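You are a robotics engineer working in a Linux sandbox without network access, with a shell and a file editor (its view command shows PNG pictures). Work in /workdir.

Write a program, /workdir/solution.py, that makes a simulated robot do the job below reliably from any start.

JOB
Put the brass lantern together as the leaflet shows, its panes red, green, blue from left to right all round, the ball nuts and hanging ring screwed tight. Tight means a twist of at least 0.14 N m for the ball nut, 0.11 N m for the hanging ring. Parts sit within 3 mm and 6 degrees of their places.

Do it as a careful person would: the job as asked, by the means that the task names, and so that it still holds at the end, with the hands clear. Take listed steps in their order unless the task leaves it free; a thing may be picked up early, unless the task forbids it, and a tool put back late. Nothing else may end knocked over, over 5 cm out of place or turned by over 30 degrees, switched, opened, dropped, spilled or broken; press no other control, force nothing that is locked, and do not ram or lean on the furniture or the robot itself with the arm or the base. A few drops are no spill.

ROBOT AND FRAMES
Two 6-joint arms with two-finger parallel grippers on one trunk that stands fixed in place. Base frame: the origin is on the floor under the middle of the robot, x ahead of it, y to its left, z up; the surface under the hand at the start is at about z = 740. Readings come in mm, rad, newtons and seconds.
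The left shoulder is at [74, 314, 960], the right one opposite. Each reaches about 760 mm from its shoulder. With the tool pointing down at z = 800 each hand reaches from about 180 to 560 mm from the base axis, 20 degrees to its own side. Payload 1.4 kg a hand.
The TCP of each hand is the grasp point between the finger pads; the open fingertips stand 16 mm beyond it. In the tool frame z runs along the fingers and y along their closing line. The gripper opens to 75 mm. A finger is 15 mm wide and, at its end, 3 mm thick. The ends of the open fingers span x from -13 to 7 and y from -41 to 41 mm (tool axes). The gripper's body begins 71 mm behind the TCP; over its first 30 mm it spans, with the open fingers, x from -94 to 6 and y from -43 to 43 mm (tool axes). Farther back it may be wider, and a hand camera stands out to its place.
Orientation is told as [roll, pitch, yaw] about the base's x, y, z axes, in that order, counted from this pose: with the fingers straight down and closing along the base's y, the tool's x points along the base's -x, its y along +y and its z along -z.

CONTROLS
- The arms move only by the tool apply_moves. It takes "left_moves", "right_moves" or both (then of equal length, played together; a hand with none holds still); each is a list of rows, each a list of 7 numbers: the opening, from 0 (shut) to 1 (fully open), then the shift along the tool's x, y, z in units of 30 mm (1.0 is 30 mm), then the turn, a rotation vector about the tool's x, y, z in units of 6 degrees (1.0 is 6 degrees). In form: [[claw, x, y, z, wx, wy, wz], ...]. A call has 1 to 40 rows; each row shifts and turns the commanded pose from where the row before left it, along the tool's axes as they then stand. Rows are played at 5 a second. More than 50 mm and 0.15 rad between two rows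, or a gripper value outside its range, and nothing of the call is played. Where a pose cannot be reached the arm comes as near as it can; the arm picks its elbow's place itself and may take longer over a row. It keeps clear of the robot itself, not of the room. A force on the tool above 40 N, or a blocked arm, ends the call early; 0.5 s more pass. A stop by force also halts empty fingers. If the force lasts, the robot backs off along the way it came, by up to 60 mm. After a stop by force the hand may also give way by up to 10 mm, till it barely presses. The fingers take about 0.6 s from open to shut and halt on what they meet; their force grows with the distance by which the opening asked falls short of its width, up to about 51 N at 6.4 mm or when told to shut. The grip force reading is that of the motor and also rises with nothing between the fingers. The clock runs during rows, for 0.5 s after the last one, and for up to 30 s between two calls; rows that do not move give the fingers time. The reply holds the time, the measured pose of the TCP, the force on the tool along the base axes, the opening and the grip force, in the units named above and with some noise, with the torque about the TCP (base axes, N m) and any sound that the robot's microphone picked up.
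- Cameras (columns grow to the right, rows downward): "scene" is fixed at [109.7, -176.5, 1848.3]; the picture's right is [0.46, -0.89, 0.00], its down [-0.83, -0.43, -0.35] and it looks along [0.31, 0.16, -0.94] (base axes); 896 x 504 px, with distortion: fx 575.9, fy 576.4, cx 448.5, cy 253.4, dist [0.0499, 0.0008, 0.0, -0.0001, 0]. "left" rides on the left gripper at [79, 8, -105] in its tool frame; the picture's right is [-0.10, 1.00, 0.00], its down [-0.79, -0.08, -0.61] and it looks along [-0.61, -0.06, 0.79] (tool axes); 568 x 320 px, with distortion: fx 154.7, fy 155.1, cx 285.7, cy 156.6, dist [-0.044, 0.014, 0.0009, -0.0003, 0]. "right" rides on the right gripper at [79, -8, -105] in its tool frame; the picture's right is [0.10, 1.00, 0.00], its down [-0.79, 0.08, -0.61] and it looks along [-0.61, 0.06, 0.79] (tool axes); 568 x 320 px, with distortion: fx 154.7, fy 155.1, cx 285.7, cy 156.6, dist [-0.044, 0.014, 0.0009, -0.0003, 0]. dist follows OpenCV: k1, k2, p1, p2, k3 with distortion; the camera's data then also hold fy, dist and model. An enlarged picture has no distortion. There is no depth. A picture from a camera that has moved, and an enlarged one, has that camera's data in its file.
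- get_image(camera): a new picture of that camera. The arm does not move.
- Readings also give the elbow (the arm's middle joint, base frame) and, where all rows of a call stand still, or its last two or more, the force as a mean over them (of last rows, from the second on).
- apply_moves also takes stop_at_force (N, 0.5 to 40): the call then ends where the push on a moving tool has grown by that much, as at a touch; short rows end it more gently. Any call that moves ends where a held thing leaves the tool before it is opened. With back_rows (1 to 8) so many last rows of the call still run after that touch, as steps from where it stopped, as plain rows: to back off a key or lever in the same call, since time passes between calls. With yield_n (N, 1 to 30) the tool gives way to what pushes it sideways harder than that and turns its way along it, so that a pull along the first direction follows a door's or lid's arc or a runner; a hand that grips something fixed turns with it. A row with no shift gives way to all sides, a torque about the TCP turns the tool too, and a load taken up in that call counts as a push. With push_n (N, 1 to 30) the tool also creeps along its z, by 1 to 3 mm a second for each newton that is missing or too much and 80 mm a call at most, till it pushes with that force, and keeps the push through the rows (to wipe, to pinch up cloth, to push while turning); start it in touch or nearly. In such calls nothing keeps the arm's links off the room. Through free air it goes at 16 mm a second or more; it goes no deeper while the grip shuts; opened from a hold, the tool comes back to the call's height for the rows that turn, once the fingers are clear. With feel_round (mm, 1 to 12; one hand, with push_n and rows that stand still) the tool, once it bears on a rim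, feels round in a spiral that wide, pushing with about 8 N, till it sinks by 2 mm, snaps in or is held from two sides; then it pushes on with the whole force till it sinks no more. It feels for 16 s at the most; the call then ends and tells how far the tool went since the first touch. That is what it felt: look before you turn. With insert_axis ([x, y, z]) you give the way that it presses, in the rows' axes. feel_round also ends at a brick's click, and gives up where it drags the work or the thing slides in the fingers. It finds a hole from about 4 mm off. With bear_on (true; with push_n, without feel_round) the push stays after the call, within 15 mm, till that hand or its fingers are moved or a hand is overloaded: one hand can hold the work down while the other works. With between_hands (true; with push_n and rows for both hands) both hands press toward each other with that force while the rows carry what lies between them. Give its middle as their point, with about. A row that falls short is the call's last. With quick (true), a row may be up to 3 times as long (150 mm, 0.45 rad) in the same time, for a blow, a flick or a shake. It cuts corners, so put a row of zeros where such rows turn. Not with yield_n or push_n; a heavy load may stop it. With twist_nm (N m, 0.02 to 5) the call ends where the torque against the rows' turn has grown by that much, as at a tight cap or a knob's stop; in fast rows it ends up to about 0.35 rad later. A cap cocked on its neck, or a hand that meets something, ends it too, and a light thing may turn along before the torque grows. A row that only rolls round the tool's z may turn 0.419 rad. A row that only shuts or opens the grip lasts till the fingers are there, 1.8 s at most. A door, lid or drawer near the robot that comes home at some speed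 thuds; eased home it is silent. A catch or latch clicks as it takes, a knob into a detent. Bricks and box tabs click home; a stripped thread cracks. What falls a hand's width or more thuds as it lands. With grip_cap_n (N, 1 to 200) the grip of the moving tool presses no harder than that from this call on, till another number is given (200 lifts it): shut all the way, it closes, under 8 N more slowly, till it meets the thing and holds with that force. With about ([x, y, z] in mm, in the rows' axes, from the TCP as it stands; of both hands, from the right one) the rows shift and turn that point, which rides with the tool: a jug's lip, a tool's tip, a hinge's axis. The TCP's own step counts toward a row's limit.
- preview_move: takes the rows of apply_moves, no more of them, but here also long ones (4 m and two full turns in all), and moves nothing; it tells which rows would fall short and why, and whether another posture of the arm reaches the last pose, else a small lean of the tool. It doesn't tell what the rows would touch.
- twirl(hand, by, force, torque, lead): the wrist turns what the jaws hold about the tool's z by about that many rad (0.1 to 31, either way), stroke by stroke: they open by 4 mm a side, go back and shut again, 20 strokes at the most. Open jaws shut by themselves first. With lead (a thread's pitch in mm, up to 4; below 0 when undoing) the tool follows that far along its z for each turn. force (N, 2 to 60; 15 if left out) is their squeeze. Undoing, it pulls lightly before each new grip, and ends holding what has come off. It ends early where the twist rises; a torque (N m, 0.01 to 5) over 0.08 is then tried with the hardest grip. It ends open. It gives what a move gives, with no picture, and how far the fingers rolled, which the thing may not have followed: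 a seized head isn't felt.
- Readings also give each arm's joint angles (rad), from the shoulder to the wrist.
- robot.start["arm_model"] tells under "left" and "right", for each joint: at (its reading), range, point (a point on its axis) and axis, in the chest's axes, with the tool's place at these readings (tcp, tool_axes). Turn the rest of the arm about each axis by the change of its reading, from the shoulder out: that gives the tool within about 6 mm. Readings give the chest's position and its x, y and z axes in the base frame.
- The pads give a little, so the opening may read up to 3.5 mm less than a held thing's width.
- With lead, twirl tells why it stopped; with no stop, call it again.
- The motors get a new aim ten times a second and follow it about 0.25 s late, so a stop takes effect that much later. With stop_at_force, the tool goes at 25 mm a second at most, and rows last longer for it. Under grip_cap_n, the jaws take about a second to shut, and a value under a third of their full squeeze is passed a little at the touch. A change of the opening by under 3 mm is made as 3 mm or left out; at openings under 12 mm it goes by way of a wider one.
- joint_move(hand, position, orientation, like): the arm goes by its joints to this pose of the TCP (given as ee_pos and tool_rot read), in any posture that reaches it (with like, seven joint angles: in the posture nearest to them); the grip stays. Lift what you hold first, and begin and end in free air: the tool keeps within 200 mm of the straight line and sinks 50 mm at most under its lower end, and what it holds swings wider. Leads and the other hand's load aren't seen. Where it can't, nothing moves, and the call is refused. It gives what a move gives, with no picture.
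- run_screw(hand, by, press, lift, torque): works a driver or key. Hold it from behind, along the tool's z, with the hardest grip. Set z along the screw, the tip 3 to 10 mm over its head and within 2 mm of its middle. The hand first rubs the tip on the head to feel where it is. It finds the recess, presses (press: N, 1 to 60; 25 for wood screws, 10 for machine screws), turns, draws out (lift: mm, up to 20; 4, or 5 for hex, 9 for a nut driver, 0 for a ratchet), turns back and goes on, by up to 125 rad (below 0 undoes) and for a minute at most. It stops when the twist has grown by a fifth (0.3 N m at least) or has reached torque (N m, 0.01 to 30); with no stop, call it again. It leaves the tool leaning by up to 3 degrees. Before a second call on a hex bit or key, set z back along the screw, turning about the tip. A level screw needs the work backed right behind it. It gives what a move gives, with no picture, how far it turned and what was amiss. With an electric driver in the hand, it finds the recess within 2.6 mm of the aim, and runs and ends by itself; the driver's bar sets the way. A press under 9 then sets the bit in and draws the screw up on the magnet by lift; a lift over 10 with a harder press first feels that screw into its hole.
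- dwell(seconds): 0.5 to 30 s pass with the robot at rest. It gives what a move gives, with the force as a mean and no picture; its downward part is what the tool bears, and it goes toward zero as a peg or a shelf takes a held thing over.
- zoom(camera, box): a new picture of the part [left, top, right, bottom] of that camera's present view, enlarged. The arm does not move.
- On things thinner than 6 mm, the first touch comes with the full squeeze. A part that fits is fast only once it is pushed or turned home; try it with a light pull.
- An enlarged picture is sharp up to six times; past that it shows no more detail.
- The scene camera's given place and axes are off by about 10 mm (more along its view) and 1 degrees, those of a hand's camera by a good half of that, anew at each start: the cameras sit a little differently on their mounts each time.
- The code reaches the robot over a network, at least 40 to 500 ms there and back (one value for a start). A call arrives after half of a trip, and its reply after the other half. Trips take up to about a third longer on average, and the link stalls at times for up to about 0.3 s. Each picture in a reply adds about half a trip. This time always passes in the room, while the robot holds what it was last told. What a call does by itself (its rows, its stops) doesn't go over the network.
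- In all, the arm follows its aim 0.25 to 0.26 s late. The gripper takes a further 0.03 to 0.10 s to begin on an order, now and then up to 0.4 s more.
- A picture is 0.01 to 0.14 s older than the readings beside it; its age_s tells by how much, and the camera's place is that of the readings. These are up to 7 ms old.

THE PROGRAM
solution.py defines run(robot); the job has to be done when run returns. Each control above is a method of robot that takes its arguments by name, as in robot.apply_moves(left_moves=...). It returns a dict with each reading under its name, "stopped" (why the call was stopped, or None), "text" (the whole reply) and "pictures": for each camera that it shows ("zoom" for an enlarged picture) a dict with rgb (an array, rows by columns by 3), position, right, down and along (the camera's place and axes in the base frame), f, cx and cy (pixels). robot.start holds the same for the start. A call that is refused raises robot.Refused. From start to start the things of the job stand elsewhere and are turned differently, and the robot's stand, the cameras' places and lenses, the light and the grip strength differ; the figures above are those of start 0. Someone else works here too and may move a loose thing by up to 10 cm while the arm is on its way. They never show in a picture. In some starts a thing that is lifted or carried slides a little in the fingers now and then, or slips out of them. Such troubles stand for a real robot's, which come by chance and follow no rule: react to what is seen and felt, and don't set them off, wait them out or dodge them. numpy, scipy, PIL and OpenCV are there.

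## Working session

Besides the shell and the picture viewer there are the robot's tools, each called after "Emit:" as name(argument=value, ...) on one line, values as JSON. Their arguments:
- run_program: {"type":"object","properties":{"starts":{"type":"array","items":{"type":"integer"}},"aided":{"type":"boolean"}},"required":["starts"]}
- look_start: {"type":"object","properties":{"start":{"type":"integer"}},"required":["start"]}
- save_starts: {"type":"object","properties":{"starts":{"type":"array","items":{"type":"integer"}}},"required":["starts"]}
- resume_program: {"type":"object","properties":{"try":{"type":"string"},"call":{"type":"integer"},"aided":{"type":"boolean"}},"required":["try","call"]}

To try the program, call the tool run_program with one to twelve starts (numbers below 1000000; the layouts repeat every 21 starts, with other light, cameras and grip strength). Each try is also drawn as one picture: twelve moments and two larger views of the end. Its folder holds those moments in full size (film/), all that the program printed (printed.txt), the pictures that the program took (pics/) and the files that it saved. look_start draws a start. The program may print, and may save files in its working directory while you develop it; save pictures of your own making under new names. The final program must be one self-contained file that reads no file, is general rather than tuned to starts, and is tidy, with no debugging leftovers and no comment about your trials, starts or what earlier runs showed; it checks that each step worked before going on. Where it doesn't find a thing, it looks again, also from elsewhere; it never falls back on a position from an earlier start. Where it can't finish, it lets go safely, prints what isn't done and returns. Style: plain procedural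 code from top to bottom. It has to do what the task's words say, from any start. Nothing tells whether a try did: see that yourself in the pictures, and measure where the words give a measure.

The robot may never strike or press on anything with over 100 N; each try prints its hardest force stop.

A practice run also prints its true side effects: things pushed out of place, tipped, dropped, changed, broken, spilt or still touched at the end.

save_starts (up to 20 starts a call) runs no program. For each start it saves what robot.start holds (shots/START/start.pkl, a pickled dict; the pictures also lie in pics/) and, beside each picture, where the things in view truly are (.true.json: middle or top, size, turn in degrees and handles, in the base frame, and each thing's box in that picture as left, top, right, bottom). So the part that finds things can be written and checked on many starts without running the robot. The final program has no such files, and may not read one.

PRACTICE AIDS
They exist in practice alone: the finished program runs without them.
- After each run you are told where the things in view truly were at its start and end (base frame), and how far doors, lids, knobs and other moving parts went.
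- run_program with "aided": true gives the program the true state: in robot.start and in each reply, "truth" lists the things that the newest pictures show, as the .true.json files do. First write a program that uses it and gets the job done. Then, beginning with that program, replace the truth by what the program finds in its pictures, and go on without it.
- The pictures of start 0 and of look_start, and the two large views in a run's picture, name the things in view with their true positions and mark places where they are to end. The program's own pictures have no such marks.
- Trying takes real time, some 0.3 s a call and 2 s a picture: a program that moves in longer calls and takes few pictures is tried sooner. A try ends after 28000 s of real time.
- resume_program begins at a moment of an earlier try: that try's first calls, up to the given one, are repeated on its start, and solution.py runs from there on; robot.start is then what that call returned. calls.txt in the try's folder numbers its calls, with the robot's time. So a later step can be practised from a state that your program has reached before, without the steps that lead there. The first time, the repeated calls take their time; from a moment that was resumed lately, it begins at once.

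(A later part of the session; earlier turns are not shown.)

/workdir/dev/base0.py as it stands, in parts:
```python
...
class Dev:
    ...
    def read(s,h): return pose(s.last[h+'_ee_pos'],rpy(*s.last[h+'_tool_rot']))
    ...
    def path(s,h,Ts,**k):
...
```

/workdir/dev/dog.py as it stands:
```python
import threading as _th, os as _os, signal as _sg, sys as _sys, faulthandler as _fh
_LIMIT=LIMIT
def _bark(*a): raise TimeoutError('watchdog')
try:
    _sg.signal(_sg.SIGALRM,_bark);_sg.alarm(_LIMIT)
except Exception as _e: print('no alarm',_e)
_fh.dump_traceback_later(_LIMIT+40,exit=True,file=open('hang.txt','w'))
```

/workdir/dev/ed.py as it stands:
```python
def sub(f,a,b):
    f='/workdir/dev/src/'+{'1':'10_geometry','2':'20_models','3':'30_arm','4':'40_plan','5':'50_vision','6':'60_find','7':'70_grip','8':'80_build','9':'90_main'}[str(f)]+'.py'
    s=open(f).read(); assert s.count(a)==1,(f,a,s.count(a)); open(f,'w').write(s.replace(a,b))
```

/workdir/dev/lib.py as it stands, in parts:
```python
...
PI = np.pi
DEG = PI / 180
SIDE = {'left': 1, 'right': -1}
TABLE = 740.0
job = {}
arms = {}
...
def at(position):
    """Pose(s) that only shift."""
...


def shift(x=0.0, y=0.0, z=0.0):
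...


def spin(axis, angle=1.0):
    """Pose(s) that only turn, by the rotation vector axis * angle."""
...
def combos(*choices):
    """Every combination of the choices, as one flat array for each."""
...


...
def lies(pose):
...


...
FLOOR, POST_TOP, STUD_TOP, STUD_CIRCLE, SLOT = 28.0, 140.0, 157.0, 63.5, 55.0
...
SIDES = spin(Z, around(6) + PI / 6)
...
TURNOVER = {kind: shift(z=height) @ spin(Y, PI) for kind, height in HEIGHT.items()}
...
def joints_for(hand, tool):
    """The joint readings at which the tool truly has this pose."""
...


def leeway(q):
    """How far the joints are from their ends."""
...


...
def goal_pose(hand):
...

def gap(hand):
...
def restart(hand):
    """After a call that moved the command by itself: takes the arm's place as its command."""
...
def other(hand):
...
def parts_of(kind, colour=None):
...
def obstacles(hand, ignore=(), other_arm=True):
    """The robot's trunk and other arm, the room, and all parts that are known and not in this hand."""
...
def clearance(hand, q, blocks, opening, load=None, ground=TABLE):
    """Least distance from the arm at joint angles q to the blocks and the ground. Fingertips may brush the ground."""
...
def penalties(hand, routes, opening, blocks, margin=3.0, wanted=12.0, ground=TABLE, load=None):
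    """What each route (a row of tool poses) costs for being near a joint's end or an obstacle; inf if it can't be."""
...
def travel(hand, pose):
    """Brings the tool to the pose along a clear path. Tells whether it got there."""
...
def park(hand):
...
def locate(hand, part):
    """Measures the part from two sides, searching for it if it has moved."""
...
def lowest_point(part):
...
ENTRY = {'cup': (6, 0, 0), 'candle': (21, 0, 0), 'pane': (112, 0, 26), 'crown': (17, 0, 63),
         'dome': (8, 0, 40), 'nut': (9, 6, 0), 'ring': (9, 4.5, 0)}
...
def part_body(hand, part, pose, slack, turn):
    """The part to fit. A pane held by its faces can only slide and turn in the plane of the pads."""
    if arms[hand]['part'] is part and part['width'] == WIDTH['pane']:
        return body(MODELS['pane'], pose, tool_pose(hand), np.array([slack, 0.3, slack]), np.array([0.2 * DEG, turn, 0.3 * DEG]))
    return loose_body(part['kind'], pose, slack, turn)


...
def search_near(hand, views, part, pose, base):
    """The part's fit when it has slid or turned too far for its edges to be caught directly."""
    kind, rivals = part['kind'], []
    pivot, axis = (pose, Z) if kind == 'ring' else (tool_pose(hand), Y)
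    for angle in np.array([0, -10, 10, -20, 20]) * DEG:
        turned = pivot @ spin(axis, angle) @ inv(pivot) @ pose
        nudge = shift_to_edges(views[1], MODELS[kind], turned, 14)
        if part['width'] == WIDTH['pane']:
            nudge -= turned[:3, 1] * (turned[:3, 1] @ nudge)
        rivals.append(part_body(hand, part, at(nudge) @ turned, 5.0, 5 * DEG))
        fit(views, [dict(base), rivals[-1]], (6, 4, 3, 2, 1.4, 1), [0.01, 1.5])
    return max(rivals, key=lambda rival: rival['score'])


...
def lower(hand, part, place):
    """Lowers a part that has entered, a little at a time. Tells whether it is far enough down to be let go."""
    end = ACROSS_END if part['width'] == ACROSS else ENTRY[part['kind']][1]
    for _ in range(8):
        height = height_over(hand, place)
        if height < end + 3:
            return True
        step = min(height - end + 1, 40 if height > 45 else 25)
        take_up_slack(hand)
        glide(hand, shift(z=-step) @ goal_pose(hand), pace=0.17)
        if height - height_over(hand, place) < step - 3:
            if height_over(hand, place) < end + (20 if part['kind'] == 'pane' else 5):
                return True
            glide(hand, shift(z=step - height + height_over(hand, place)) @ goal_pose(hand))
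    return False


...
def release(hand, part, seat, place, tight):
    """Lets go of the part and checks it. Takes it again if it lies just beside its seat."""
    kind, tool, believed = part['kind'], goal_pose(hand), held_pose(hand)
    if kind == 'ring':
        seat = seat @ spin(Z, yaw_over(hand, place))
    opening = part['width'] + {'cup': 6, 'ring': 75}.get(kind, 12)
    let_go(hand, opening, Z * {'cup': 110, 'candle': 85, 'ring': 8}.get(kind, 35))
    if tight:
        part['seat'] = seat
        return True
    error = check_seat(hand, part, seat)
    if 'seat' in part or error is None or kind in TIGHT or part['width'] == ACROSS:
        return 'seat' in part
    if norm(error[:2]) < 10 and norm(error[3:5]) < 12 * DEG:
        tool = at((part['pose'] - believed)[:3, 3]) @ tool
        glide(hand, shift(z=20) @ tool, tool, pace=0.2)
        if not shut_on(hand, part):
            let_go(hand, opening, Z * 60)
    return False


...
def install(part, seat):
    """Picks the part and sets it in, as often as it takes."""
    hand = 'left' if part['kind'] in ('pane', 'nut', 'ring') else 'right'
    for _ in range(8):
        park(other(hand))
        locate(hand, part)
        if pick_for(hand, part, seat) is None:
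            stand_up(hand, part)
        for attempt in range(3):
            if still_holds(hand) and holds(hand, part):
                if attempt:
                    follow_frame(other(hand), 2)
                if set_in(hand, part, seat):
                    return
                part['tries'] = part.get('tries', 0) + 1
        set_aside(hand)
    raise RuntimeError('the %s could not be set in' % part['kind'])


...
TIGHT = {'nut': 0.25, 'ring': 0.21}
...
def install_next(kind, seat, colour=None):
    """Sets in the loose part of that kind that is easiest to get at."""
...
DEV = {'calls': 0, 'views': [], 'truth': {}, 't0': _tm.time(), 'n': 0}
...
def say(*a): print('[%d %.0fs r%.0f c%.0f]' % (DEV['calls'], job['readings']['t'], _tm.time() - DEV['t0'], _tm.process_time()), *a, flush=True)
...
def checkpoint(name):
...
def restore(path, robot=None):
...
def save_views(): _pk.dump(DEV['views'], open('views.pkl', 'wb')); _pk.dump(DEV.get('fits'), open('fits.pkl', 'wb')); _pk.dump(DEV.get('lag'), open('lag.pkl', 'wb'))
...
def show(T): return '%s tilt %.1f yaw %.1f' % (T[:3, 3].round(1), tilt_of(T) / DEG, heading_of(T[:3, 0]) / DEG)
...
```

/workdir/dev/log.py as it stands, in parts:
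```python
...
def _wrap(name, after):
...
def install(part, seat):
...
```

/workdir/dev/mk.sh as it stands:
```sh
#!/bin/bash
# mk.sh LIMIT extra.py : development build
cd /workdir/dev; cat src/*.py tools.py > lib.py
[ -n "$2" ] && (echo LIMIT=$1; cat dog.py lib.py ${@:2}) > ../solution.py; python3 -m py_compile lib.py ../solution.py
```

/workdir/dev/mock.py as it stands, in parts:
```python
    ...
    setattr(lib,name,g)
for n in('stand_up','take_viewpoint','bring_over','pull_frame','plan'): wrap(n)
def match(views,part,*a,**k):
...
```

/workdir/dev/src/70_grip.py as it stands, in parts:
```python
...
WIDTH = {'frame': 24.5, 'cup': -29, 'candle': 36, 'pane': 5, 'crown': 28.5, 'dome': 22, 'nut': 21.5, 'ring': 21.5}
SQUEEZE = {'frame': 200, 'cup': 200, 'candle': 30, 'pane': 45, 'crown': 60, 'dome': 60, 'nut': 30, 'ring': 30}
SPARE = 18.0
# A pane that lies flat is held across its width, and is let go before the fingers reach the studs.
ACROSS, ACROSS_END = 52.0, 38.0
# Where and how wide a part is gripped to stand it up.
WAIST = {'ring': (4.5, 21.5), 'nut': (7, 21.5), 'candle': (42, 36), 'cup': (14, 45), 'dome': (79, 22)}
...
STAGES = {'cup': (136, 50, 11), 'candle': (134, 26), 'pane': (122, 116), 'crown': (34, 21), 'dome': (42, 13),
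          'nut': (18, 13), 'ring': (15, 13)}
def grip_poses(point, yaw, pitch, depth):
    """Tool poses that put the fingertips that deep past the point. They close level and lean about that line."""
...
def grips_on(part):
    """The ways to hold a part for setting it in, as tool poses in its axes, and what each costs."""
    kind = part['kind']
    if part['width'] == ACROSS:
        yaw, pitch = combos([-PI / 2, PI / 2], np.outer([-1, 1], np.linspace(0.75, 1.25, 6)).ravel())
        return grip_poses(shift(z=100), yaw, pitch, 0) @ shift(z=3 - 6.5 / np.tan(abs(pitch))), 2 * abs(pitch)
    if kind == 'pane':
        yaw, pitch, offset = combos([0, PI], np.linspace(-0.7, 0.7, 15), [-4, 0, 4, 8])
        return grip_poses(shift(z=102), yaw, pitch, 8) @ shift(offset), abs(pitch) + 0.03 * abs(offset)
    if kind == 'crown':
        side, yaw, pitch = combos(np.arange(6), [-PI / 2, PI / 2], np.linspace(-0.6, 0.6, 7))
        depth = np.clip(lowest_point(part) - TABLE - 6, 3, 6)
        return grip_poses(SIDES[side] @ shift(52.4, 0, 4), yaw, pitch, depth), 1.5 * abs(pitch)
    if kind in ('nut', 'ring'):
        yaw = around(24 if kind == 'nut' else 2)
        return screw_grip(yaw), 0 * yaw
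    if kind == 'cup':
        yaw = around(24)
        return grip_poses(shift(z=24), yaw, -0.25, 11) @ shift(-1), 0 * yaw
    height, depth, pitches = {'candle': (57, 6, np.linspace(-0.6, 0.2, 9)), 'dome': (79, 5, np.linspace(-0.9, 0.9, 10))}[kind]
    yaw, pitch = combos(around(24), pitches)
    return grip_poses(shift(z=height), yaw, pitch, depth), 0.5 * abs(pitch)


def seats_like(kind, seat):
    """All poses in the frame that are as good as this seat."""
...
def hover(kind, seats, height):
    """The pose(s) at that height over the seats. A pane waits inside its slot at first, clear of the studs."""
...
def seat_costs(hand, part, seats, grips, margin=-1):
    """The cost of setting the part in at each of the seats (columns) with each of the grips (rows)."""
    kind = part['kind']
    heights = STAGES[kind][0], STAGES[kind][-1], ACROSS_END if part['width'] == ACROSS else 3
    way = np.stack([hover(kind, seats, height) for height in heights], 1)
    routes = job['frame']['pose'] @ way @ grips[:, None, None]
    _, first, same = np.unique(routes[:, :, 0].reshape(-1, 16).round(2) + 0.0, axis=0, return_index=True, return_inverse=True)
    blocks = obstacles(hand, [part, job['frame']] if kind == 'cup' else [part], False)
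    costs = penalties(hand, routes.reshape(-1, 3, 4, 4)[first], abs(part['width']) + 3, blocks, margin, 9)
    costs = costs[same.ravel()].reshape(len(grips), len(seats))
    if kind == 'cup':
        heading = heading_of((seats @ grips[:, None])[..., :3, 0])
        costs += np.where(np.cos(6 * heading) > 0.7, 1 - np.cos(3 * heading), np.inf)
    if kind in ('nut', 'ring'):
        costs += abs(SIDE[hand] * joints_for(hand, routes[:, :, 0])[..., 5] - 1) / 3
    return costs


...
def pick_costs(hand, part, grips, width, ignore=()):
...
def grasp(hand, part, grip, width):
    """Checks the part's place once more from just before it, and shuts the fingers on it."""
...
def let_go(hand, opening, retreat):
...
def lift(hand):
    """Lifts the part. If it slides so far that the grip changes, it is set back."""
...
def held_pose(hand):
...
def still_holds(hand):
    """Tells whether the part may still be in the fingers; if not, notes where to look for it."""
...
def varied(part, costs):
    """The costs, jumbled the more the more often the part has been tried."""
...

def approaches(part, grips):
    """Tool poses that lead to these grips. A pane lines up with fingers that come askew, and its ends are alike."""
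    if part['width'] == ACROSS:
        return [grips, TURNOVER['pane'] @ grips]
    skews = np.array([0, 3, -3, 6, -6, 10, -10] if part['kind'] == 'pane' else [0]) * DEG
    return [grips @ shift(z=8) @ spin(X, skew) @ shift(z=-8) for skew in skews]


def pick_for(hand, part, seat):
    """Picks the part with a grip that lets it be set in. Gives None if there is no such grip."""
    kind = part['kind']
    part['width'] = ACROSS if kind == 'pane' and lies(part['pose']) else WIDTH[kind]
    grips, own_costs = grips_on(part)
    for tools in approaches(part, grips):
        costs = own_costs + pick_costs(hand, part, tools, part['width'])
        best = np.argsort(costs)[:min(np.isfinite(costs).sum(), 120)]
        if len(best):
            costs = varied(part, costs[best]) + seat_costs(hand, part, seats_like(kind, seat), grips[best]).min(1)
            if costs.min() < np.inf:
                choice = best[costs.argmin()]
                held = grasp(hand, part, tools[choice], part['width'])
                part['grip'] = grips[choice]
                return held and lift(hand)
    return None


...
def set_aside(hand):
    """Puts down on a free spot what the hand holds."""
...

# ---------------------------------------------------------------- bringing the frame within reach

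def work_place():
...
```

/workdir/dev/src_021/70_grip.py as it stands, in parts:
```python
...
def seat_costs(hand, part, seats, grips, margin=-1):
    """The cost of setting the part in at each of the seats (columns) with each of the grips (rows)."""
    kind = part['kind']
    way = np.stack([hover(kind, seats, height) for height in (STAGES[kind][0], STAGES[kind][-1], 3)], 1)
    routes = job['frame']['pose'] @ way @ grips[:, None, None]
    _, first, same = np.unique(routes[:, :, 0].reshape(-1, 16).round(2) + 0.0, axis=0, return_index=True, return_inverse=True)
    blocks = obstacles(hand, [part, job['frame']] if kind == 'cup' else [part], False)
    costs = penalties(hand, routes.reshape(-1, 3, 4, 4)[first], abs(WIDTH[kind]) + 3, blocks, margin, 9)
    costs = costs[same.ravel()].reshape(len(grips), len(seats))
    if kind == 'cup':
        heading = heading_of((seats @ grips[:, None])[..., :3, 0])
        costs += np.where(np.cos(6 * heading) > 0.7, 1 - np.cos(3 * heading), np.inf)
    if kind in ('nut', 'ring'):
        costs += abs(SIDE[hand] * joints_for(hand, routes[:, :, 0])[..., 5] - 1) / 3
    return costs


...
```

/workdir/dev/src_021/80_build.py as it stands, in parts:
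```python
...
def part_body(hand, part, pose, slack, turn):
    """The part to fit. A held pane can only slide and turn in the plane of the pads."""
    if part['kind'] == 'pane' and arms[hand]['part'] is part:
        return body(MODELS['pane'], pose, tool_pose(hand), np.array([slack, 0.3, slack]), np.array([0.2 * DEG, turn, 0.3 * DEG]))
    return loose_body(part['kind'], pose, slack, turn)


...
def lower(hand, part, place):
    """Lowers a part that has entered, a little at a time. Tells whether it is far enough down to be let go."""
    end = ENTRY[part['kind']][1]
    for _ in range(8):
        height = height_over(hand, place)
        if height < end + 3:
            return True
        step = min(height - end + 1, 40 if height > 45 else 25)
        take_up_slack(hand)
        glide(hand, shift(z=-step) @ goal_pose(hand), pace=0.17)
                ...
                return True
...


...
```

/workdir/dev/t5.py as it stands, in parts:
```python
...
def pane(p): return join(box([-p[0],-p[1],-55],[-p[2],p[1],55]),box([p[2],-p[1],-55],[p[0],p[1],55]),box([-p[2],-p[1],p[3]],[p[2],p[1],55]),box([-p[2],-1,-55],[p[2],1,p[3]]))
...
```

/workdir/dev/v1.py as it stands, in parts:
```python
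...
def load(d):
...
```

```bash
cd /workdir/dev; cat > /tmp/p2.py <<'E'
import sys; sys.path.insert(0,'/workdir/dev')
from ed import sub
sub(7,"""# A pane that lies flat is held across its width, and is let go before the fingers reach the studs.
ACROSS, ACROSS_END = 52.0, 38.0
""","")
sub(7,"""    if part['width'] == ACROSS:
        yaw, pitch = combos([-PI / 2, PI / 2], np.outer([-1, 1], np.linspace(0.75, 1.25, 6)).ravel())
        return grip_poses(shift(z=100), yaw, pitch, 0) @ shift(z=3 - 6.5 / np.tan(abs(pitch))), 2 * abs(pitch)
""","")
sub(7,"""    heights = STAGES[kind][0], STAGES[kind][-1], ACROSS_END if part['width'] == ACROSS else 3
    way = np.stack([hover(kind, seats, height) for height in heights], 1)
""","""    way = np.stack([hover(kind, seats, height) for height in (STAGES[kind][0], STAGES[kind][-1], 3)], 1)
""")
sub(7,"abs(part['width']) + 3, blocks, margin, 9)","abs(WIDTH[kind]) + 3, blocks, margin, 9)")
s=open('/workdir/dev/src/70_grip.py').read()
a=s.index('def approaches'); b=s.index("                part['grip'] = grips[choice]")
s=s[:a]+'''def pick_for(hand, part, seat):
    """Picks the part with a grip that lets it be set in. Gives None if there is no such grip."""
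    kind = part['kind']
    grips, own_costs = grips_on(part)
    for skew in np.array([0, 3, -3, 6, -6, 10, -10] if kind == 'pane' else [0]) * DEG:
        skewed = grips @ shift(z=8) @ spin(X, skew) @ shift(z=-8)
        costs = own_costs + pick_costs(hand, part, skewed, WIDTH[kind])
        best = np.argsort(costs)[:min(np.isfinite(costs).sum(), 120)]
        if len(best):
            costs = varied(part, costs[best]) + seat_costs(hand, part, seats_like(kind, seat), grips[best]).min(1)
            if costs.min() < np.inf:
                choice = best[costs.argmin()]
                held = grasp(hand, part, skewed[choice], WIDTH[kind])
'''+s[b:]
open('/workdir/dev/src/70_grip.py','w').write(s)
sub(8,"""    end = ACROSS_END if part['width'] == ACROSS else ENTRY[part['kind']][1]
""","""    end = ENTRY[part['kind']][1]
""")
sub(8,"""    if arms[hand]['part'] is part and part['width'] == WIDTH['pane']:
""","""    if part['kind'] == 'pane' and arms[hand]['part'] is part:
""")
sub(8,"A pane held by its faces can only","A held pane can only")
sub(8,"if part['width'] == WIDTH['pane']:","if kind == 'pane':")
sub(8,"""    if 'seat' in part or error is None or kind in TIGHT or part['width'] == ACROSS:
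        return 'seat' in part
    if norm(error[:2])""","""    if 'seat' in part:
        return True
    if error is not None and kind not in TIGHT and norm(error[:2])""")
sub(7,'''# ---------------------------------------------------------------- bringing the frame within reach
''','''def pick_by_edges(pane):
    """Lifts a pane that lies flat, across its width near one end. Gives the hand that holds it, or None."""
    height, yaw, side, lean = combos([15, 25, 40], [-PI / 2, PI / 2], [-1, 1], np.linspace(-0.2, 0.4, 4))
    grips = grip_poses(shift(z=height), yaw, side * (PI / 2 + lean), 2 - 5 * abs(lean))
    ends = np.array([np.eye(4), TURNOVER['pane']])
    hands, costs = list(SIDE), 0.02 * height + 2 * abs(lean) + 3 * (grips[:, 2, 0] < 0)
    costs = np.array([[varied(pane, costs + pick_costs(hand, pane, end @ grips, PANE_WIDTH)) for end in ends] for hand in hands])
    if costs.min() == np.inf:
        raise RuntimeError('the pane cannot be reached')
    hand, end, grip = np.unravel_index(costs.argmin(), costs.shape)
    hand, pane['pose'] = hands[hand], pane['pose'] @ ends[end]
    park(other(hand))
    return hand if grasp(hand, pane, grips[grip], PANE_WIDTH) and lift(hand) else None


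def hand_over(giver, pane, seat):
    """Holds the pane out for the other hand to take its free end by the faces."""
    taker, random, count = other(giver), job['random'], 600
    grips, costs = grips_on(pane)
    costs = costs + seat_costs(taker, pane, seats_like('pane', seat), grips).min(1)
    grips, costs = grips[np.argsort(costs)[:4]], np.sort(costs)[:4]
    places = at(random.uniform((250, -200, 860), (420, 200, 1000), (count, 3)))
    places = places @ spin(Z, random.uniform(-PI, PI, count)) @ spin(random.normal(size=(count, 3)) * 0.4)
    away = shift(z=np.array([0, -45]))
    giving = penalties(giver, (places @ pane['grip'])[:, None] @ away, 70, obstacles(giver, (), False), 15, 40)
    giving += SIDE[giver] * (places @ pane['grip'])[:, 1, 2]
    routes = (places[:, None] @ grips).reshape(-1, 1, 4, 4) @ away
    taking = penalties(taker, routes, 23, obstacles(taker, [pane], False), 15, 40)
    costs = giving[:, None] + costs + taking.reshape(count, -1)
    place, grip = np.unravel_index(costs.argmin(), costs.shape)
    if costs.min() < np.inf and travel(giver, places[place] @ pane['grip']) and still_holds(giver):
        pane['pose'], held = held_pose(giver), {key: pane[key] for key in ('grip', 'width')}
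        if grasp(taker, pane, grips[grip], WIDTH['pane']):
            return let_go(giver, 75, -45 * goal_pose(giver)[:3, 2])
        pane.update(held)
        park(taker)
    set_aside(giver)


# ---------------------------------------------------------------- bringing the frame within reach
''')
sub(7,"SPARE = 18.0\n","SPARE, PANE_WIDTH = 18.0, 52.0\n")
sub(8,"""    hand = 'left' if part['kind'] in ('pane', 'nut', 'ring') else 'right'
    for _ in range(8):
        park(other(hand))
        locate(hand, part)
        if pick_for(hand, part, seat) is None:
""","""    for _ in range(8):
        hand = 'left' if part['kind'] in ('pane', 'nut', 'ring') else 'right'
        park(other(hand))
        locate(hand, part)
        if part['kind'] == 'pane' and lies(part['pose']):
            giver = pick_by_edges(part)
            if giver:
                hand = other(giver)
                hand_over(giver, part, seat)
        elif pick_for(hand, part, seat) is None:
""")
E
python3 /tmp/p2.py; bash mk.sh; sed -i "s/^for n in('stand_up',/for n in('travel','stand_up',/" mock.py; cat >> mock.py <<'E'
E
sed -i "s/^cp={/_ho=lib.hand_over\ndef ho(g,p,s):\n    _ho(g,p,s); log('handed',g,arms[other(g)]['part'] is p,show(p['pose']))\nlib.hand_over=ho\ncp={/" t47.py; python3 t47.py pane 90 90 14 2>&1 | cut -c1-260
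```

```text
0 [503. 117.] head -127 |pa handed left True [402.9 -69.  964.5] tilt 32.0 yaw -21.2 cpu 3
1 [430. 172.] head -18 |pa handed left True [396.6 -72.3 944.8] tilt 34.5 yaw -16.3 cpu 1
2 [427.  59.] head 20 |pa handed left True [ 368.3 -170.3  925.9] tilt 9.7 yaw -9.9 cpu 2
3 [512. 161.] head 113 |pa ERROR the pane cannot be reached [512. 161. 743.] cpu 1
4 [364. 232.] head 29 |pa ERROR the pane cannot be reached [364. 232. 743.] cpu 0
5 [533. 245.] head 16 |pa ERROR the pane cannot be reached [533. 245. 743.] cpu 1
6 [459.  25.] head 135 |pa handed left True [403.2 -69.  964.9] tilt 32.1 yaw -21.2 cpu 2
7 [384. 174.] head -64 |pa handed left True [418.   60.3 907.8] tilt 53.5 yaw -6.3 cpu 2
8 [364. -31.] head 19 |pa handed right True [ 308.6 -133.   905.2] tilt 45.0 yaw 173.0 cpu 2
9 [425.  71.] head -5 |pa ERROR the pane cannot be reached [425.  71. 743.] cpu 1
10 [435. 171.] head -24 |pa ERROR the pane cannot be reached [435. 171. 743.] cpu 2
11 [570. 307.] head 10 |pa ERROR the pane cannot be reached [570. 307. 743.] cpu 1
12 [445. 104.] head 163 |pa ERROR the pane cannot be reached [445. 104. 743.] cpu 1
13 [370. 152.] head -67 |pa ERROR the pane cannot be reached [370. 152. 743.] cpu 1
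```

View /workdir/runs/020_start20/film/11_455s.png

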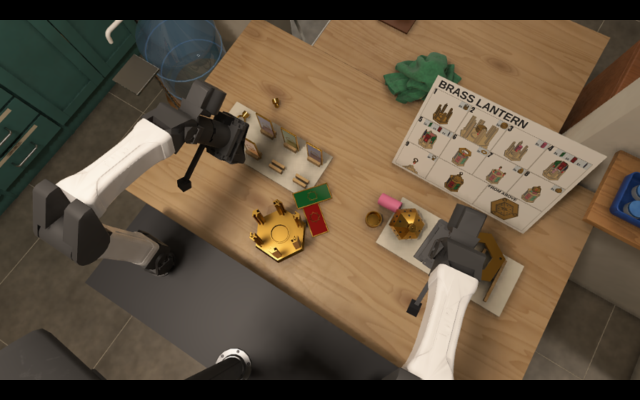

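```bash
cd /workdir/dev; cat > e14.py <<'E'
def run(robot):
    restore('/workdir/runs/019_start20/cp_1cup.pkl', robot); job['readings'] = robot.start; DEV['calls'] = 218
    for h in SIDE: restart(h); arms[h]['opening'] = gap(h)
    panes = sorted(parts_of('pane'), key=lambda p: p['pose'][0, 3])[:2]
    lost = [(parts_of('cup')[0], (446, -101)), (parts_of('candle')[0], (513, -79)), (panes[0], (425, 123)), (panes[1], (397, 187)), (parts_of('crown')[0], (521, -379)), (parts_of('dome')[0], (498, -184))]
    for p, xy in lost: p.update(pose=shift(*xy, TABLE), fallen=True)
    try:
        for p, _ in lost[::-1]:
            h = 'left' if p['kind'] == 'pane' else 'right'; park(other(h)); locate(h, p); print(show(p['pose']))
        checkpoint('found')
        install_next('cup', shift(z=FLOOR)); install_next('candle', shift(z=FLOOR + 3))
        for p, k in zip(sorted(panes, key=lambda p: p['pose'][0, 3]), (0, 3)): install(p, SIDES[k] @ shift(SLOT, 0, FLOOR) @ spin(Z, PI / 2))
        install_next('crown', shift(z=POST_TOP))
    finally:
        say('end'); save_views()
E
cat >> log.py <<'E'
_wrap('pick_by_edges', lambda r, p: say('BY EDGES', r))
_wrap('hand_over', lambda r, g, p, s: say('HANDED OVER', arms[other(g)]['part'] is p, show(p['pose'])))
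E
bash mk.sh 3000 log.py e14.py
```

```text
(no output)
```

Emit:
resume_program(try="020_start20", call=218)

```text
start 20: the program crashed; ended at 599 s after 83 calls; force stops 0; side effects: none; picture: runs/022_start20/film.png
truly, at the start (base frame, mm): lantern frame middle [530.0, -20.0, 818.0], turned -90.0 degrees; lantern pane middle [455.0, 310.0, 803.0], turned -90.0 degrees; lantern pane middle [455.0, 225.0, 803.0], turned -90.0 degrees; lantern pane middle [535.0, 310.0, 803.0], turned -90.0 degrees; lantern pane middle [455.0, 140.0, 803.0], turned -90.0 degrees; lantern pane middle [535.0, 225.0, 803.0], turned -90.0 degrees; lantern pane middle [535.0, 140.0, 803.0], turned -90.0 degrees; candle cup middle [452.0, -170.0, 760.0], turned -90.0 degrees; lantern candle middle [568.0, -166.0, 780.0], turned 156.0 degrees; crown plate middle [495.0, -438.0, 760.0], turned -90.0 degrees; lantern dome middle [495.0, -277.0, 795.0], turned -60.0 degrees; ball nut middle [431.0, 379.0, 759.0], turned -68.0 degrees; ball nut middle [450.0, 435.0, 762.0], turned -90.0 degrees; ball nut middle [633.0, 347.0, 750.0], turned 173.0 degrees; hanging ring middle [530.0, 407.0, 756.0], turned -102.0 degrees; lantern parts board middle [495.0, -330.0, 748.0], turned -90.0 degrees
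truly, at the end (base frame, mm): lantern frame middle [289.0, 103.0, 818.0], turned -92.0 degrees; lantern pane middle [455.0, 310.0, 803.0], turned -90.0 degrees; lantern pane middle [436.0, 88.0, 750.0], turned -129.0 degrees; lantern pane middle [535.0, 310.0, 803.0], turned -90.0 degrees; lantern pane middle [386.0, 49.0, 742.0], turned -38.0 degrees; lantern pane middle [535.0, 225.0, 803.0], turned -90.0 degrees; lantern pane middle [535.0, 140.0, 803.0], turned -90.0 degrees; candle cup middle [468.0, -101.0, 752.0], turned -73.0 degrees; lantern candle middle [533.0, -118.0, 763.0], turned 169.0 degrees; crown plate middle [529.0, -393.0, 758.0], turned -67.0 degrees; lantern dome middle [491.0, -195.0, 805.0], turned -55.0 degrees; ball nut middle [431.0, 379.0, 759.0], turned -68.0 degrees; ball nut middle [450.0, 435.0, 762.0], turned -90.0 degrees; ball nut middle [633.0, 347.0, 750.0], turned 173.0 degrees; hanging ring middle [530.0, 407.0, 756.0], turned -102.0 degrees; lantern parts board middle [495.0, -330.0, 748.0], turned -90.0 degrees
truly, parts that move: water pump slides from 0 (shut) to 24 (open) mm: -0 at the start, -0 to -0 on the way, -0 at the end
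restored at call 107 offset [ 108.  -164.3   -9.8]
[301 598s r277 c18] end
Traceback (most recent call last):
  File "solution.py", line 2041, in run
    h = 'left' if p['kind'] == 'pane' else 'right'; park(other(h)); locate(h, p); print(show(p['pose']))
                                                                    ~~~~~~^^^^^^
  File "solution.py", line 1991, in locate
    c = DEV['calls']; b = middle_of(p); _locate(h, p)
                                        ~~~~~~~^^^^^^
  File "solution.py", line 1150, in locate
    raise RuntimeError('the %s could not be measured' % kind)
RuntimeError: the dome could not be measured
```

```bash
cd /workdir/dev; cp ../runs/019_start20/cp_1cup.pkl ../runs/022_start20/; python3 - <<'E'
from v1 import *
R,F=load('../runs/022_start20')
for f in F: print(f['by'],f['ids'],f['kinds'],np.round(f['each'],2).tolist(),show(f['after'][0]))
print(list(R))
E
rm -f /tmp/a.png; python3 v1.py 022_start20 1 2 $(python3 -c "
from v1 import *
R,F=load('../runs/022_start20'); print(*[i+0 for i in list(R)[:6]])")
```

```text
match [221, 223] ['dome'] [[0.35, 0.28]] [ 500.9 -212.2  786.4] tilt 99.4 yaw -136.7
match [221, 223] ['dome'] [[0.32, 0.33]] [ 468.2 -197.9  782.4] tilt 107.6 yaw 127.3
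match [221, 223] ['dome'] [[0.35, 0.3]] [ 474.5 -178.9  791.8] tilt 118.9 yaw 95.2
match [221, 223] ['dome'] [[0.33, 0.26]] [ 468.  -180.2  788.3] tilt 110.0 yaw 85.5
match [225, 227] ['dome'] [[0.39, 0.41]] [ 470.6 -200.7  788.6] tilt 115.7 yaw 164.3
match [225, 227] ['dome'] [[0.39, 0.37]] [ 470.1 -180.9  787.4] tilt 106.5 yaw 81.5
match [225, 227] ['dome'] [[0.43, 0.41]] [ 476.5 -177.7  789.3] tilt 117.1 yaw 73.3
match [225, 227] ['dome'] [[0.38, 0.39]] [ 470.3 -206.7  783.5] tilt 104.5 yaw 147.9
match [229, 231] ['dome'] [[0.23, 0.35]] [ 496.3 -191.4  753.3] tilt 11.0 yaw 1.5
match [229, 231] ['dome'] [[0.28, 0.37]] [ 470.1 -203.   794.2] tilt 120.2 yaw 165.3
match [229, 231] ['dome'] [[0.29, 0.31]] [ 477.1 -173.   786.1] tilt 102.9 yaw 68.7
match [229, 231] ['dome'] [[0.22, 0.3]] [ 489.5 -188.2  749. ] tilt 6.9 yaw 17.0
match [233, 235] ['dome'] [[0.39, 0.44]] [ 471.  -210.8  788.8] tilt 100.8 yaw 150.3
match [233, 235] ['dome'] [[0.4, 0.43]] [ 476.1 -199.6  787.1] tilt 120.6 yaw 164.1
match [233, 235] ['dome'] [[0.4, 0.38]] [ 493.  -193.6  753. ] tilt 5.5 yaw -0.4
match [233, 235] ['dome'] [[0.4, 0.44]] [ 469.8 -208.6  789.5] tilt 102.5 yaw 147.0
match [237, 239] ['dome'] [[0.27, 0.3]] [ 469.7 -196.5  791. ] tilt 117.8 yaw 153.7
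match [237, 239] ['dome'] [[0.26, 0.32]] [ 470.1 -197.2  792.3] tilt 118.7 yaw 161.7
match [237, 239] ['dome'] [[0.32, 0.31]] [ 471.6 -197.3  793.5] tilt 123.2 yaw 170.7
match [237, 239] ['dome'] [[0.3, 0.28]] [ 496.1 -213.4  783. ] tilt 96.7 yaw -149.1
match [243, 245, 247] ['dome'] [[0.42, 0.38, 0.32]] [ 471.8 -200.1  791.3] tilt 121.6 yaw 166.3
match [243, 245, 247] ['dome'] [[0.36, 0.39, 0.38]] [ 467.8 -184.2  791.4] tilt 114.6 yaw 96.0
match [243, 245, 247] ['dome'] [[0.39, 0.36, 0.34]] [ 471.8 -207.4  791.3] tilt 111.9 yaw 156.9
match [243, 245, 247] ['dome'] [[0.36, 0.4, 0.35]] [ 469.1 -183.1  789.3] tilt 115.0 yaw 94.4
match [261, 263, 265] ['dome'] [[0.25, 0.36, 0.32]] [ 493.8 -190.8  749.4] tilt 7.8 yaw 6.2
match [263, 265] ['dome'] [[0.36, 0.28]] [ 496.6 -193.3  751.5] tilt 7.7 yaw 1.9
match [281] ['dome'] [[0.45]] [ 499.8 -186.8  740.2] tilt 10.2 yaw 5.2
match [281] ['dome'] [[0.4]] [ 501.6 -188.4  739.1] tilt 3.9 yaw 3.1
match [295, 297] ['dome'] [[0.33, 0.32]] [ 472.7 -205.7  791.4] tilt 117.3 yaw 175.9
match [295, 297] ['dome'] [[0.35, 0.3]] [ 473.3 -188.6  788.9] tilt 123.8 yaw 107.3
match [295, 297] ['dome'] [[0.29, 0.34]] [ 471.4 -206.8  782.8] tilt 105.6 yaw 149.4
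match [295, 297] ['dome'] [[0.29, 0.32]] [ 468.4 -208.1  789.3] tilt 104.5 yaw 161.7
match [299, 301] ['dome'] [[0.27, 0.3]] [ 484.  -213.3  781.9] tilt 100.9 yaw -175.8
match [299, 301] ['dome'] [[0.32, 0.25]] [ 473.2 -186.9  793.5] tilt 130.4 yaw 116.9
match [299, 301] ['dome'] [[0.26, 0.29]] [ 469.4 -196.8  791.2] tilt 117.3 yaw 155.9
match [299, 301] ['dome'] [[0.3, 0.33]] [ 466.9 -202.1  793.9] tilt 114.7 yaw 165.3
[221, 223, 225, 227, 229, 231, 233, 235, 237, 239, 241, 243, 245, 247, 249, 251, 253, 255, 257, 259, 261, 263, 265, 267, 269, 271, 273, 275, 277, 279, 281, 283, 285, 287, 289, 291, 293, 295, 297, 299, 301]
```

View /tmp/a.png

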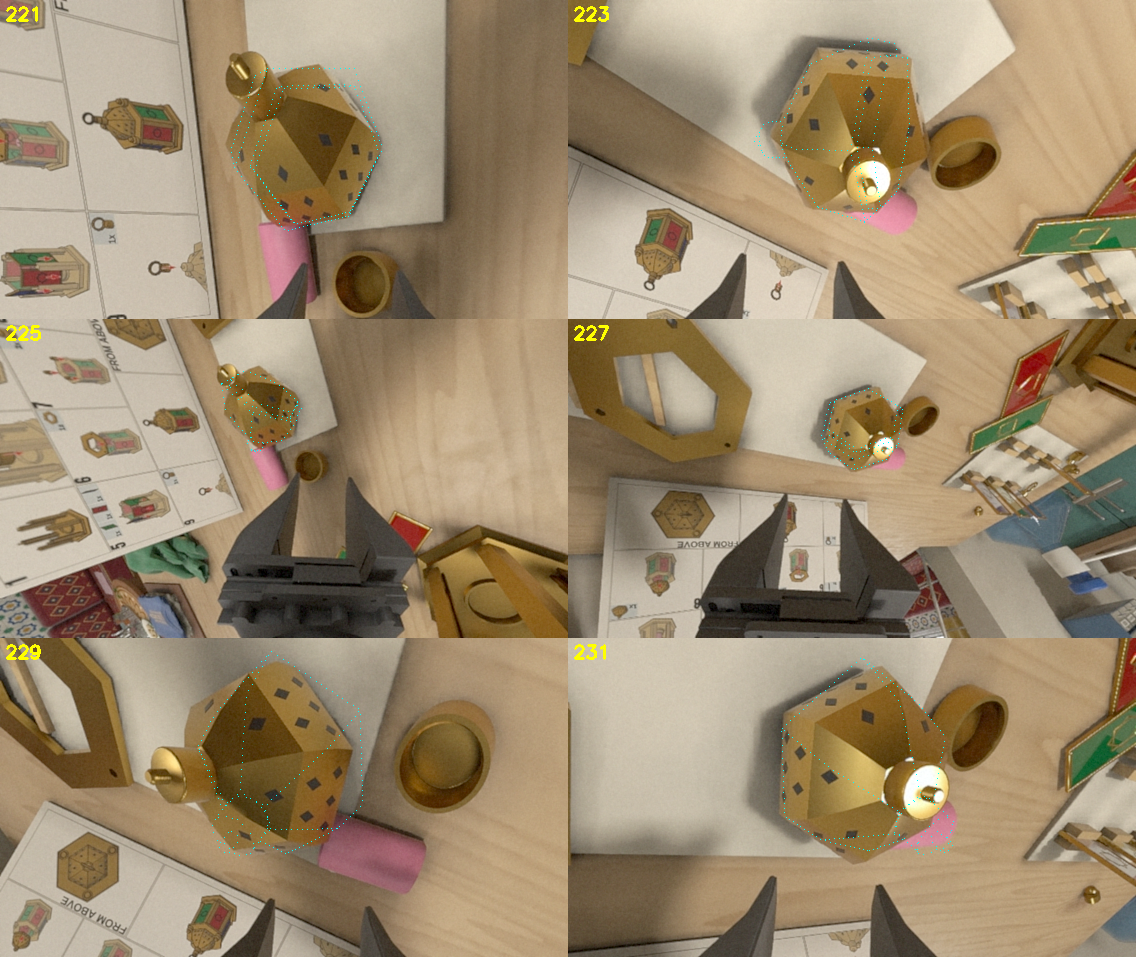

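```bash
cd /workdir/dev; python3 - <<'E'
s=open('e14.py').read()
s=s.replace(", (parts_of('dome')[0], (498, -184))]","]; parts_of('dome')[0]['pose'] = shift(484, -190, 755)")
s=s.replace("install_next('cup', shift(z=FLOOR)); install_next('candle', shift(z=FLOOR + 3))","install_next('cup', shift(z=FLOOR))")
s=s.replace("(parts_of('candle')[0], (513, -79)), ","").replace("    for p, xy in lost:","    parts_of('candle')[0]['pose'] = shift(523, -85, 760) @ spin(X, PI / 2)\n    for p, xy in lost:")
open('e14.py','w').write(s)
E
bash mk.sh 3000 log.py e14.py
```

```text
(no output)
```

Emit:
resume_program(try="020_start20", call=218)

```text
start 20: the program crashed; ended at 593 s after 78 calls; force stops 0; side effects: none; picture: runs/023_start20/film.png
truly, at the start (base frame, mm): lantern frame middle [530.0, -20.0, 818.0], turned -90.0 degrees; lantern pane middle [455.0, 310.0, 803.0], turned -90.0 degrees; lantern pane middle [455.0, 225.0, 803.0], turned -90.0 degrees; lantern pane middle [535.0, 310.0, 803.0], turned -90.0 degrees; lantern pane middle [455.0, 140.0, 803.0], turned -90.0 degrees; lantern pane middle [535.0, 225.0, 803.0], turned -90.0 degrees; lantern pane middle [535.0, 140.0, 803.0], turned -90.0 degrees; candle cup middle [452.0, -170.0, 760.0], turned -90.0 degrees; lantern candle middle [568.0, -166.0, 780.0], turned 156.0 degrees; crown plate middle [495.0, -438.0, 760.0], turned -90.0 degrees; lantern dome middle [495.0, -277.0, 795.0], turned -60.0 degrees; ball nut middle [431.0, 379.0, 759.0], turned -68.0 degrees; ball nut middle [450.0, 435.0, 762.0], turned -90.0 degrees; ball nut middle [633.0, 347.0, 750.0], turned 173.0 degrees; hanging ring middle [530.0, 407.0, 756.0], turned -102.0 degrees; lantern parts board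 middle [495.0, -330.0, 748.0], turned -90.0 degrees
truly, at the end (base frame, mm): lantern frame middle [289.0, 103.0, 818.0], turned -92.0 degrees; lantern pane middle [455.0, 310.0, 803.0], turned -90.0 degrees; lantern pane middle [436.0, 88.0, 750.0], turned -129.0 degrees; lantern pane middle [535.0, 310.0, 803.0], turned -90.0 degrees; lantern pane middle [386.0, 49.0, 742.0], turned -38.0 degrees; lantern pane middle [535.0, 225.0, 803.0], turned -90.0 degrees; lantern pane middle [535.0, 140.0, 803.0], turned -90.0 degrees; candle cup middle [290.0, 103.0, 780.0], turned 8.0 degrees; lantern candle middle [533.0, -118.0, 763.0], turned 169.0 degrees; crown plate middle [529.0, -393.0, 758.0], turned -67.0 degrees; lantern dome middle [491.0, -195.0, 805.0], turned -55.0 degrees; ball nut middle [431.0, 379.0, 759.0], turned -68.0 degrees; ball nut middle [450.0, 435.0, 762.0], turned -90.0 degrees; ball nut middle [633.0, 347.0, 750.0], turned 173.0 degrees; hanging ring middle [530.0, 407.0, 756.0], turned -102.0 degrees; lantern parts board middle [495.0, -330.0, 748.0], turned -90.0 degrees
restored at call 107 offset [ 107.8 -164.2   -9.5]
[223 463s r7 c1] located crown 517.7 -396.2 756.8 t5 off 22 66/65 
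[ 517.5 -396.4  752.8] tilt 4.5 yaw 52.2
[236 486s r28 c2] located pane 431.9 86.1 745.1 t88 off 118 63/74 SEARCHED
[474.1  50.9 743.3] tilt 88.1 yaw -129.9
[249 512s r50 c4] located pane 377.8 44.0 739.5 t89 off 108 64/49 SEARCHED
[343.5   0.9 739. ] tilt 89.5 yaw 141.5
[254 524s r59 c5] located cup 458.5 -103.8 753.7 t1 off 13 60/62 
[ 458.7 -103.8  741.7] tilt 0.8 yaw -2.2
[254 524s r59 c5] checkpoint found
[254 524s r59 c5] checkpoint 1cup
[259 532s r65 c5] located cup 458.5 -102.4 753.0 t1 off 2 60/61 
[267 547s r75 c5] grasp r cup gap 27.1 61 nudge -0.1 0.5 -0.0 fit -0.7 0.0 1.0 -0.5 -0.0 -0.0 p16
[286 572s r102 c7] steer grip change 1.1 -0.0 -1.7 -0.0 0.0 0.0 
     273 2.2 1.7 133.6 -0.6 0.3 0.4 | 64/69/53/65 
     276 0.0 1.3 51.3 0.0 0.4 0.3 | 64/64/55/50 
     279 -0.4 -1.9 10.7 -2.6 -0.8 -0.2 | 62/61/44/50 
     282 -0.7 -0.7 9.9 -1.5 -0.6 -0.3 | 62/61/38/51 
     285 -0.6 -0.9 10.5 -1.5 -0.5 0.0 | 62/61/41/56 
[287 574s r104 c7] lower True 10.6(-0.4 -1.3 F-1) 0.4(-0.7 -0.7 F1)
[291 579s r109 c8] SEATED cup
     290 -1.2 -0.4 -0.4 0.0 0.9 -0.0 | 61/64/38/64 
[291 579s r109 c8] checkpoint 2pane
[296 593s r120 c9] located pane 382.5 45.8 736.5 t92 off 6 46/56 
[296 593s r120 c9] end
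Traceback (most recent call last):
  File "solution.py", line 2045, in run
    for p, k in zip(sorted(panes, key=lambda p: p['pose'][0, 3]), (0, 3)): install(p, SIDES[k] @ shift(SLOT, 0, FLOOR) @ spin(Z, PI / 2))
                                                                           ~~~~~~~^^^^^^^^^^^^^^^^^^^^^^^^^^^^^^^^^^^^^^^^^^^^^^^^^^^^^^^
  File "solution.py", line 2010, in install
    DEV['n'] += 1; checkpoint('%d%s' % (DEV['n'], part['kind'])); _install(part, seat); save_views()
                                                                  ~~~~~~~~^^^^^^^^^^^^
  File "solution.py", line 1758, in install
    giver = pick_by_edges(part)
  File "solution.py", line 1973, in g
    r = f(*a, **k)
  File "solution.py", line 1433, in pick_by_edges
    raise RuntimeError('the pane cannot be reached')
RuntimeError: the pane cannot be reached
```

```bash
cd /workdir/dev; cat > t49.py <<'E'
from lib import *
restore('../runs/023_start20/cp_2pane.pkl')
for pane in parts_of('pane'):
    if not lies(pane['pose']): continue
    print(show(pane['pose']))
    height, yaw, side, lean = combos([15, 25, 40, 55], [-PI / 2, PI / 2], [-1, 1], np.linspace(-0.4, 0.6, 6))
    grips = grip_poses(shift(z=height), yaw, side * (PI / 2 + lean), 2 - 5 * abs(lean))
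    for hand in SIDE:
        for end in (np.eye(4), TURNOVER['pane']):
            tools=pane['pose']@end@grips; q=joints_for(hand,tools); ok=leeway(q)>0
            for op in (70,62):
                c=clearance(hand,q,obstacles(hand,[pane],False),op,None,lowest_point(pane))
                print(hand,op,ok.sum(),np.sort(c[ok])[::-1][:6], np.isfinite(pick_costs(hand,pane,end@grips,op-18)).sum())
E
python3 t49.py
```

```text
[343.5   0.9 739. ] tilt 89.5 yaw 141.5
left 70 48 [-2.77 -3.7  -4.22 -5.3  -5.35 -5.46] 0
left 62 48 [ 1.09  0.04 -1.49 -1.53 -2.63 -2.86] 2
left 70 48 [-1.17 -1.51 -1.7  -1.73 -1.77 -1.81] 0
left 62 48 [ 0.09 -0.16 -0.67 -1.44 -1.6  -1.85] 1
right 70 17 [-4.22 -5.46 -6.26 -6.3  -7.12 -7.44] 0
right 62 17 [-3.74 -3.87 -4.46 -4.54 -4.86 -4.9 ] 0
right 70 9 [-1.17 -3.05 -3.54 -5.39 -7.36 -8.07] 0
right 62 9 [-0.16 -1.89 -3.4  -3.62 -5.46 -5.57] 0
[474.1  50.9 743.3] tilt 88.1 yaw -129.9
left 70 11 [ 5.69  5.13  4.9  -0.6  -2.87 -4.6 ] 3
left 62 11 [ 5.85  5.29  4.9  -0.48 -1.55 -2.87] 3
left 70 19 [ 0.63 -0.18 -1.3  -2.98 -4.14 -4.6 ] 0
left 62 19 [ 1.16  0.19 -0.83 -1.21 -1.55 -2.49] 0
right 70 0 [] 0
right 62 0 [] 0
right 70 0 [] 0
right 62 0 [] 0
```

```bash
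cd /workdir/dev; python3 - <<'E'
from ed import sub
sub(7,"combos([15, 25, 40], [-PI / 2, PI / 2], [-1, 1], np.linspace(-0.2, 0.4, 4))","combos([15, 30, 45], [-PI / 2, PI / 2], [-1, 1], np.linspace(-0.4, 0.6, 6))")
sub(7,"2 - 5 * abs(lean))","4 - 5 * abs(lean))")
E
cat > e15.py <<'E'
def run(robot):
    restore('/workdir/runs/023_start20/cp_2pane.pkl', robot)
    panes = [p for p in parts_of('pane') if lies(p['pose'])]
    try:
        for p, k in zip(sorted(panes, key=lambda p: -p['pose'][0, 3]), (0, 3)): install(p, SIDES[k] @ shift(SLOT, 0, FLOOR) @ spin(Z, PI / 2))
        install_next('crown', shift(z=POST_TOP))
    finally:
        say('end'); save_views()
E
bash mk.sh 3000 log.py e15.py
```

```text
(no output)
```

Emit:
resume_program(try="023_start20", call=291)

```text
start 20: the program crashed; ended at 839 s after 158 calls; force stops 0; side effects: none; picture: runs/024_start20/film.png
truly, at the start (base frame, mm): lantern frame middle [530.0, -20.0, 818.0], turned -90.0 degrees; lantern pane middle [455.0, 310.0, 803.0], turned -90.0 degrees; lantern pane middle [455.0, 225.0, 803.0], turned -90.0 degrees; lantern pane middle [535.0, 310.0, 803.0], turned -90.0 degrees; lantern pane middle [455.0, 140.0, 803.0], turned -90.0 degrees; lantern pane middle [535.0, 225.0, 803.0], turned -90.0 degrees; lantern pane middle [535.0, 140.0, 803.0], turned -90.0 degrees; candle cup middle [452.0, -170.0, 760.0], turned -90.0 degrees; lantern candle middle [568.0, -166.0, 780.0], turned 156.0 degrees; crown plate middle [495.0, -438.0, 760.0], turned -90.0 degrees; lantern dome middle [495.0, -277.0, 795.0], turned -60.0 degrees; ball nut middle [431.0, 379.0, 759.0], turned -68.0 degrees; ball nut middle [450.0, 435.0, 762.0], turned -90.0 degrees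; ball nut middle [633.0, 347.0, 750.0], turned 173.0 degrees; hanging ring middle [530.0, 407.0, 756.0], turned -102.0 degrees; lantern parts board middle [495.0, -330.0, 748.0], turned -90.0 degrees
truly, at the end (base frame, mm): lantern frame middle [289.0, 103.0, 818.0], turned -92.0 degrees; lantern pane middle [455.0, 310.0, 803.0], turned -90.0 degrees; lantern pane middle [295.0, 480.0, 742.0], turned -1.0 degrees; lantern pane middle [535.0, 310.0, 803.0], turned -90.0 degrees; lantern pane middle [386.0, 49.0, 742.0], turned -38.0 degrees; lantern pane middle [535.0, 225.0, 803.0], turned -90.0 degrees; lantern pane middle [535.0, 140.0, 803.0], turned -90.0 degrees; candle cup middle [290.0, 103.0, 780.0], turned 8.0 degrees; lantern candle middle [533.0, -118.0, 763.0], turned 169.0 degrees; crown plate middle [529.0, -393.0, 758.0], turned -67.0 degrees; lantern dome middle [491.0, -195.0, 805.0], turned -55.0 degrees; ball nut middle [431.0, 379.0, 759.0], turned -68.0 degrees; ball nut middle [450.0, 435.0, 762.0], turned -90.0 degrees; ball nut middle [633.0, 347.0, 750.0], turned 173.0 degrees; hanging ring middle [530.0, 407.0, 756.0], turned -102.0 degrees; pane rack board middle [495.0, 280.0, 754.0], turned -90.0 degrees
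1.  534.2 762.6] tilt 100.0 yaw 0.0
[371 722s r199 c8] HANDED OVER False [291.  534.2 762.6] tilt 100.0 yaw 0.0
[376 729s r205 c9] located pane 290.9 482.0 741.9 t90 off 11 73/71 
[385 742s r214 c9] grasp l pane gap 51.1 73 nudge -1.1 -0.7 -0.6 fit 0.2 0.4 -0.0 0.1 -0.0 -0.1 p0
[386 744s r216 c9] BY EDGES left
[390 751s r223 c9] put down True [291.  534.2 762.6] tilt 100.0 yaw 0.0
[390 751s r223 c9] HANDED OVER False [291.  534.2 762.6] tilt 100.0 yaw 0.0
[395 757s r228 c10] located pane 291.8 482.3 742.1 t90 off 11 74/72 
[403 769s r236 c10] grasp l pane gap 51.1 72 nudge -0.6 -0.7 -0.6 fit 0.2 0.3 0.0 0.1 -0.0 -0.0 p0
[404 771s r238 c10] BY EDGES left
[410 780s r247 c10] put down True [291.  534.2 762.6] tilt 100.0 yaw 0.0
[410 780s r247 c10] HANDED OVER False [291.  534.2 762.6] tilt 100.0 yaw 0.0
[415 788s r254 c11] located pane 290.7 482.9 742.1 t89 off 11 74/74 
[422 798s r261 c11] grasp l pane gap 51.1 72 nudge 0.4 -1.2 -0.9 fit 0.1 -0.1 -0.1 0.0 -0.1 -0.0 p0
[423 800s r263 c11] BY EDGES left
[429 810s r271 c11] put down True [291.  534.2 762.6] tilt 100.0 yaw 0.0
[429 810s r271 c11] HANDED OVER False [291.  534.2 762.6] tilt 100.0 yaw 0.0
[434 816s r277 c11] located pane 290.1 482.9 741.5 t89 off 12 74/74 
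[441 827s r284 c12] grasp l pane gap 51.1 73 nudge -0.8 -2.3 -1.9 fit 0.2 1.6 -0.1 -0.0 -0.2 -0.1 p0
[442 829s r287 c12] BY EDGES left
[449 839s r296 c12] put down True [291.  534.2 762.6] tilt 100.0 yaw 0.0
[449 839s r296 c12] HANDED OVER False [291.  534.2 762.6] tilt 100.0 yaw 0.0
[449 839s r296 c12] end
Traceback (most recent call last):
  File "solution.py", line 2037, in run
    for p, k in zip(sorted(panes, key=lambda p: -p['pose'][0, 3]), (0, 3)): install(p, SIDES[k] @ shift(SLOT, 0, FLOOR) @ spin(Z, PI / 2))
                                                                            ~~~~~~~^^^^^^^^^^^^^^^^^^^^^^^^^^^^^^^^^^^^^^^^^^^^^^^^^^^^^^^
  File "solution.py", line 2010, in install
    DEV['n'] += 1; checkpoint('%d%s' % (DEV['n'], part['kind'])); _install(part, seat); save_views()
                                                                  ~~~~~~~~^^^^^^^^^^^^
  File "solution.py", line 1772, in install
    raise RuntimeError('the %s could not be set in' % part['kind'])
RuntimeError: the pane could not be set in
```

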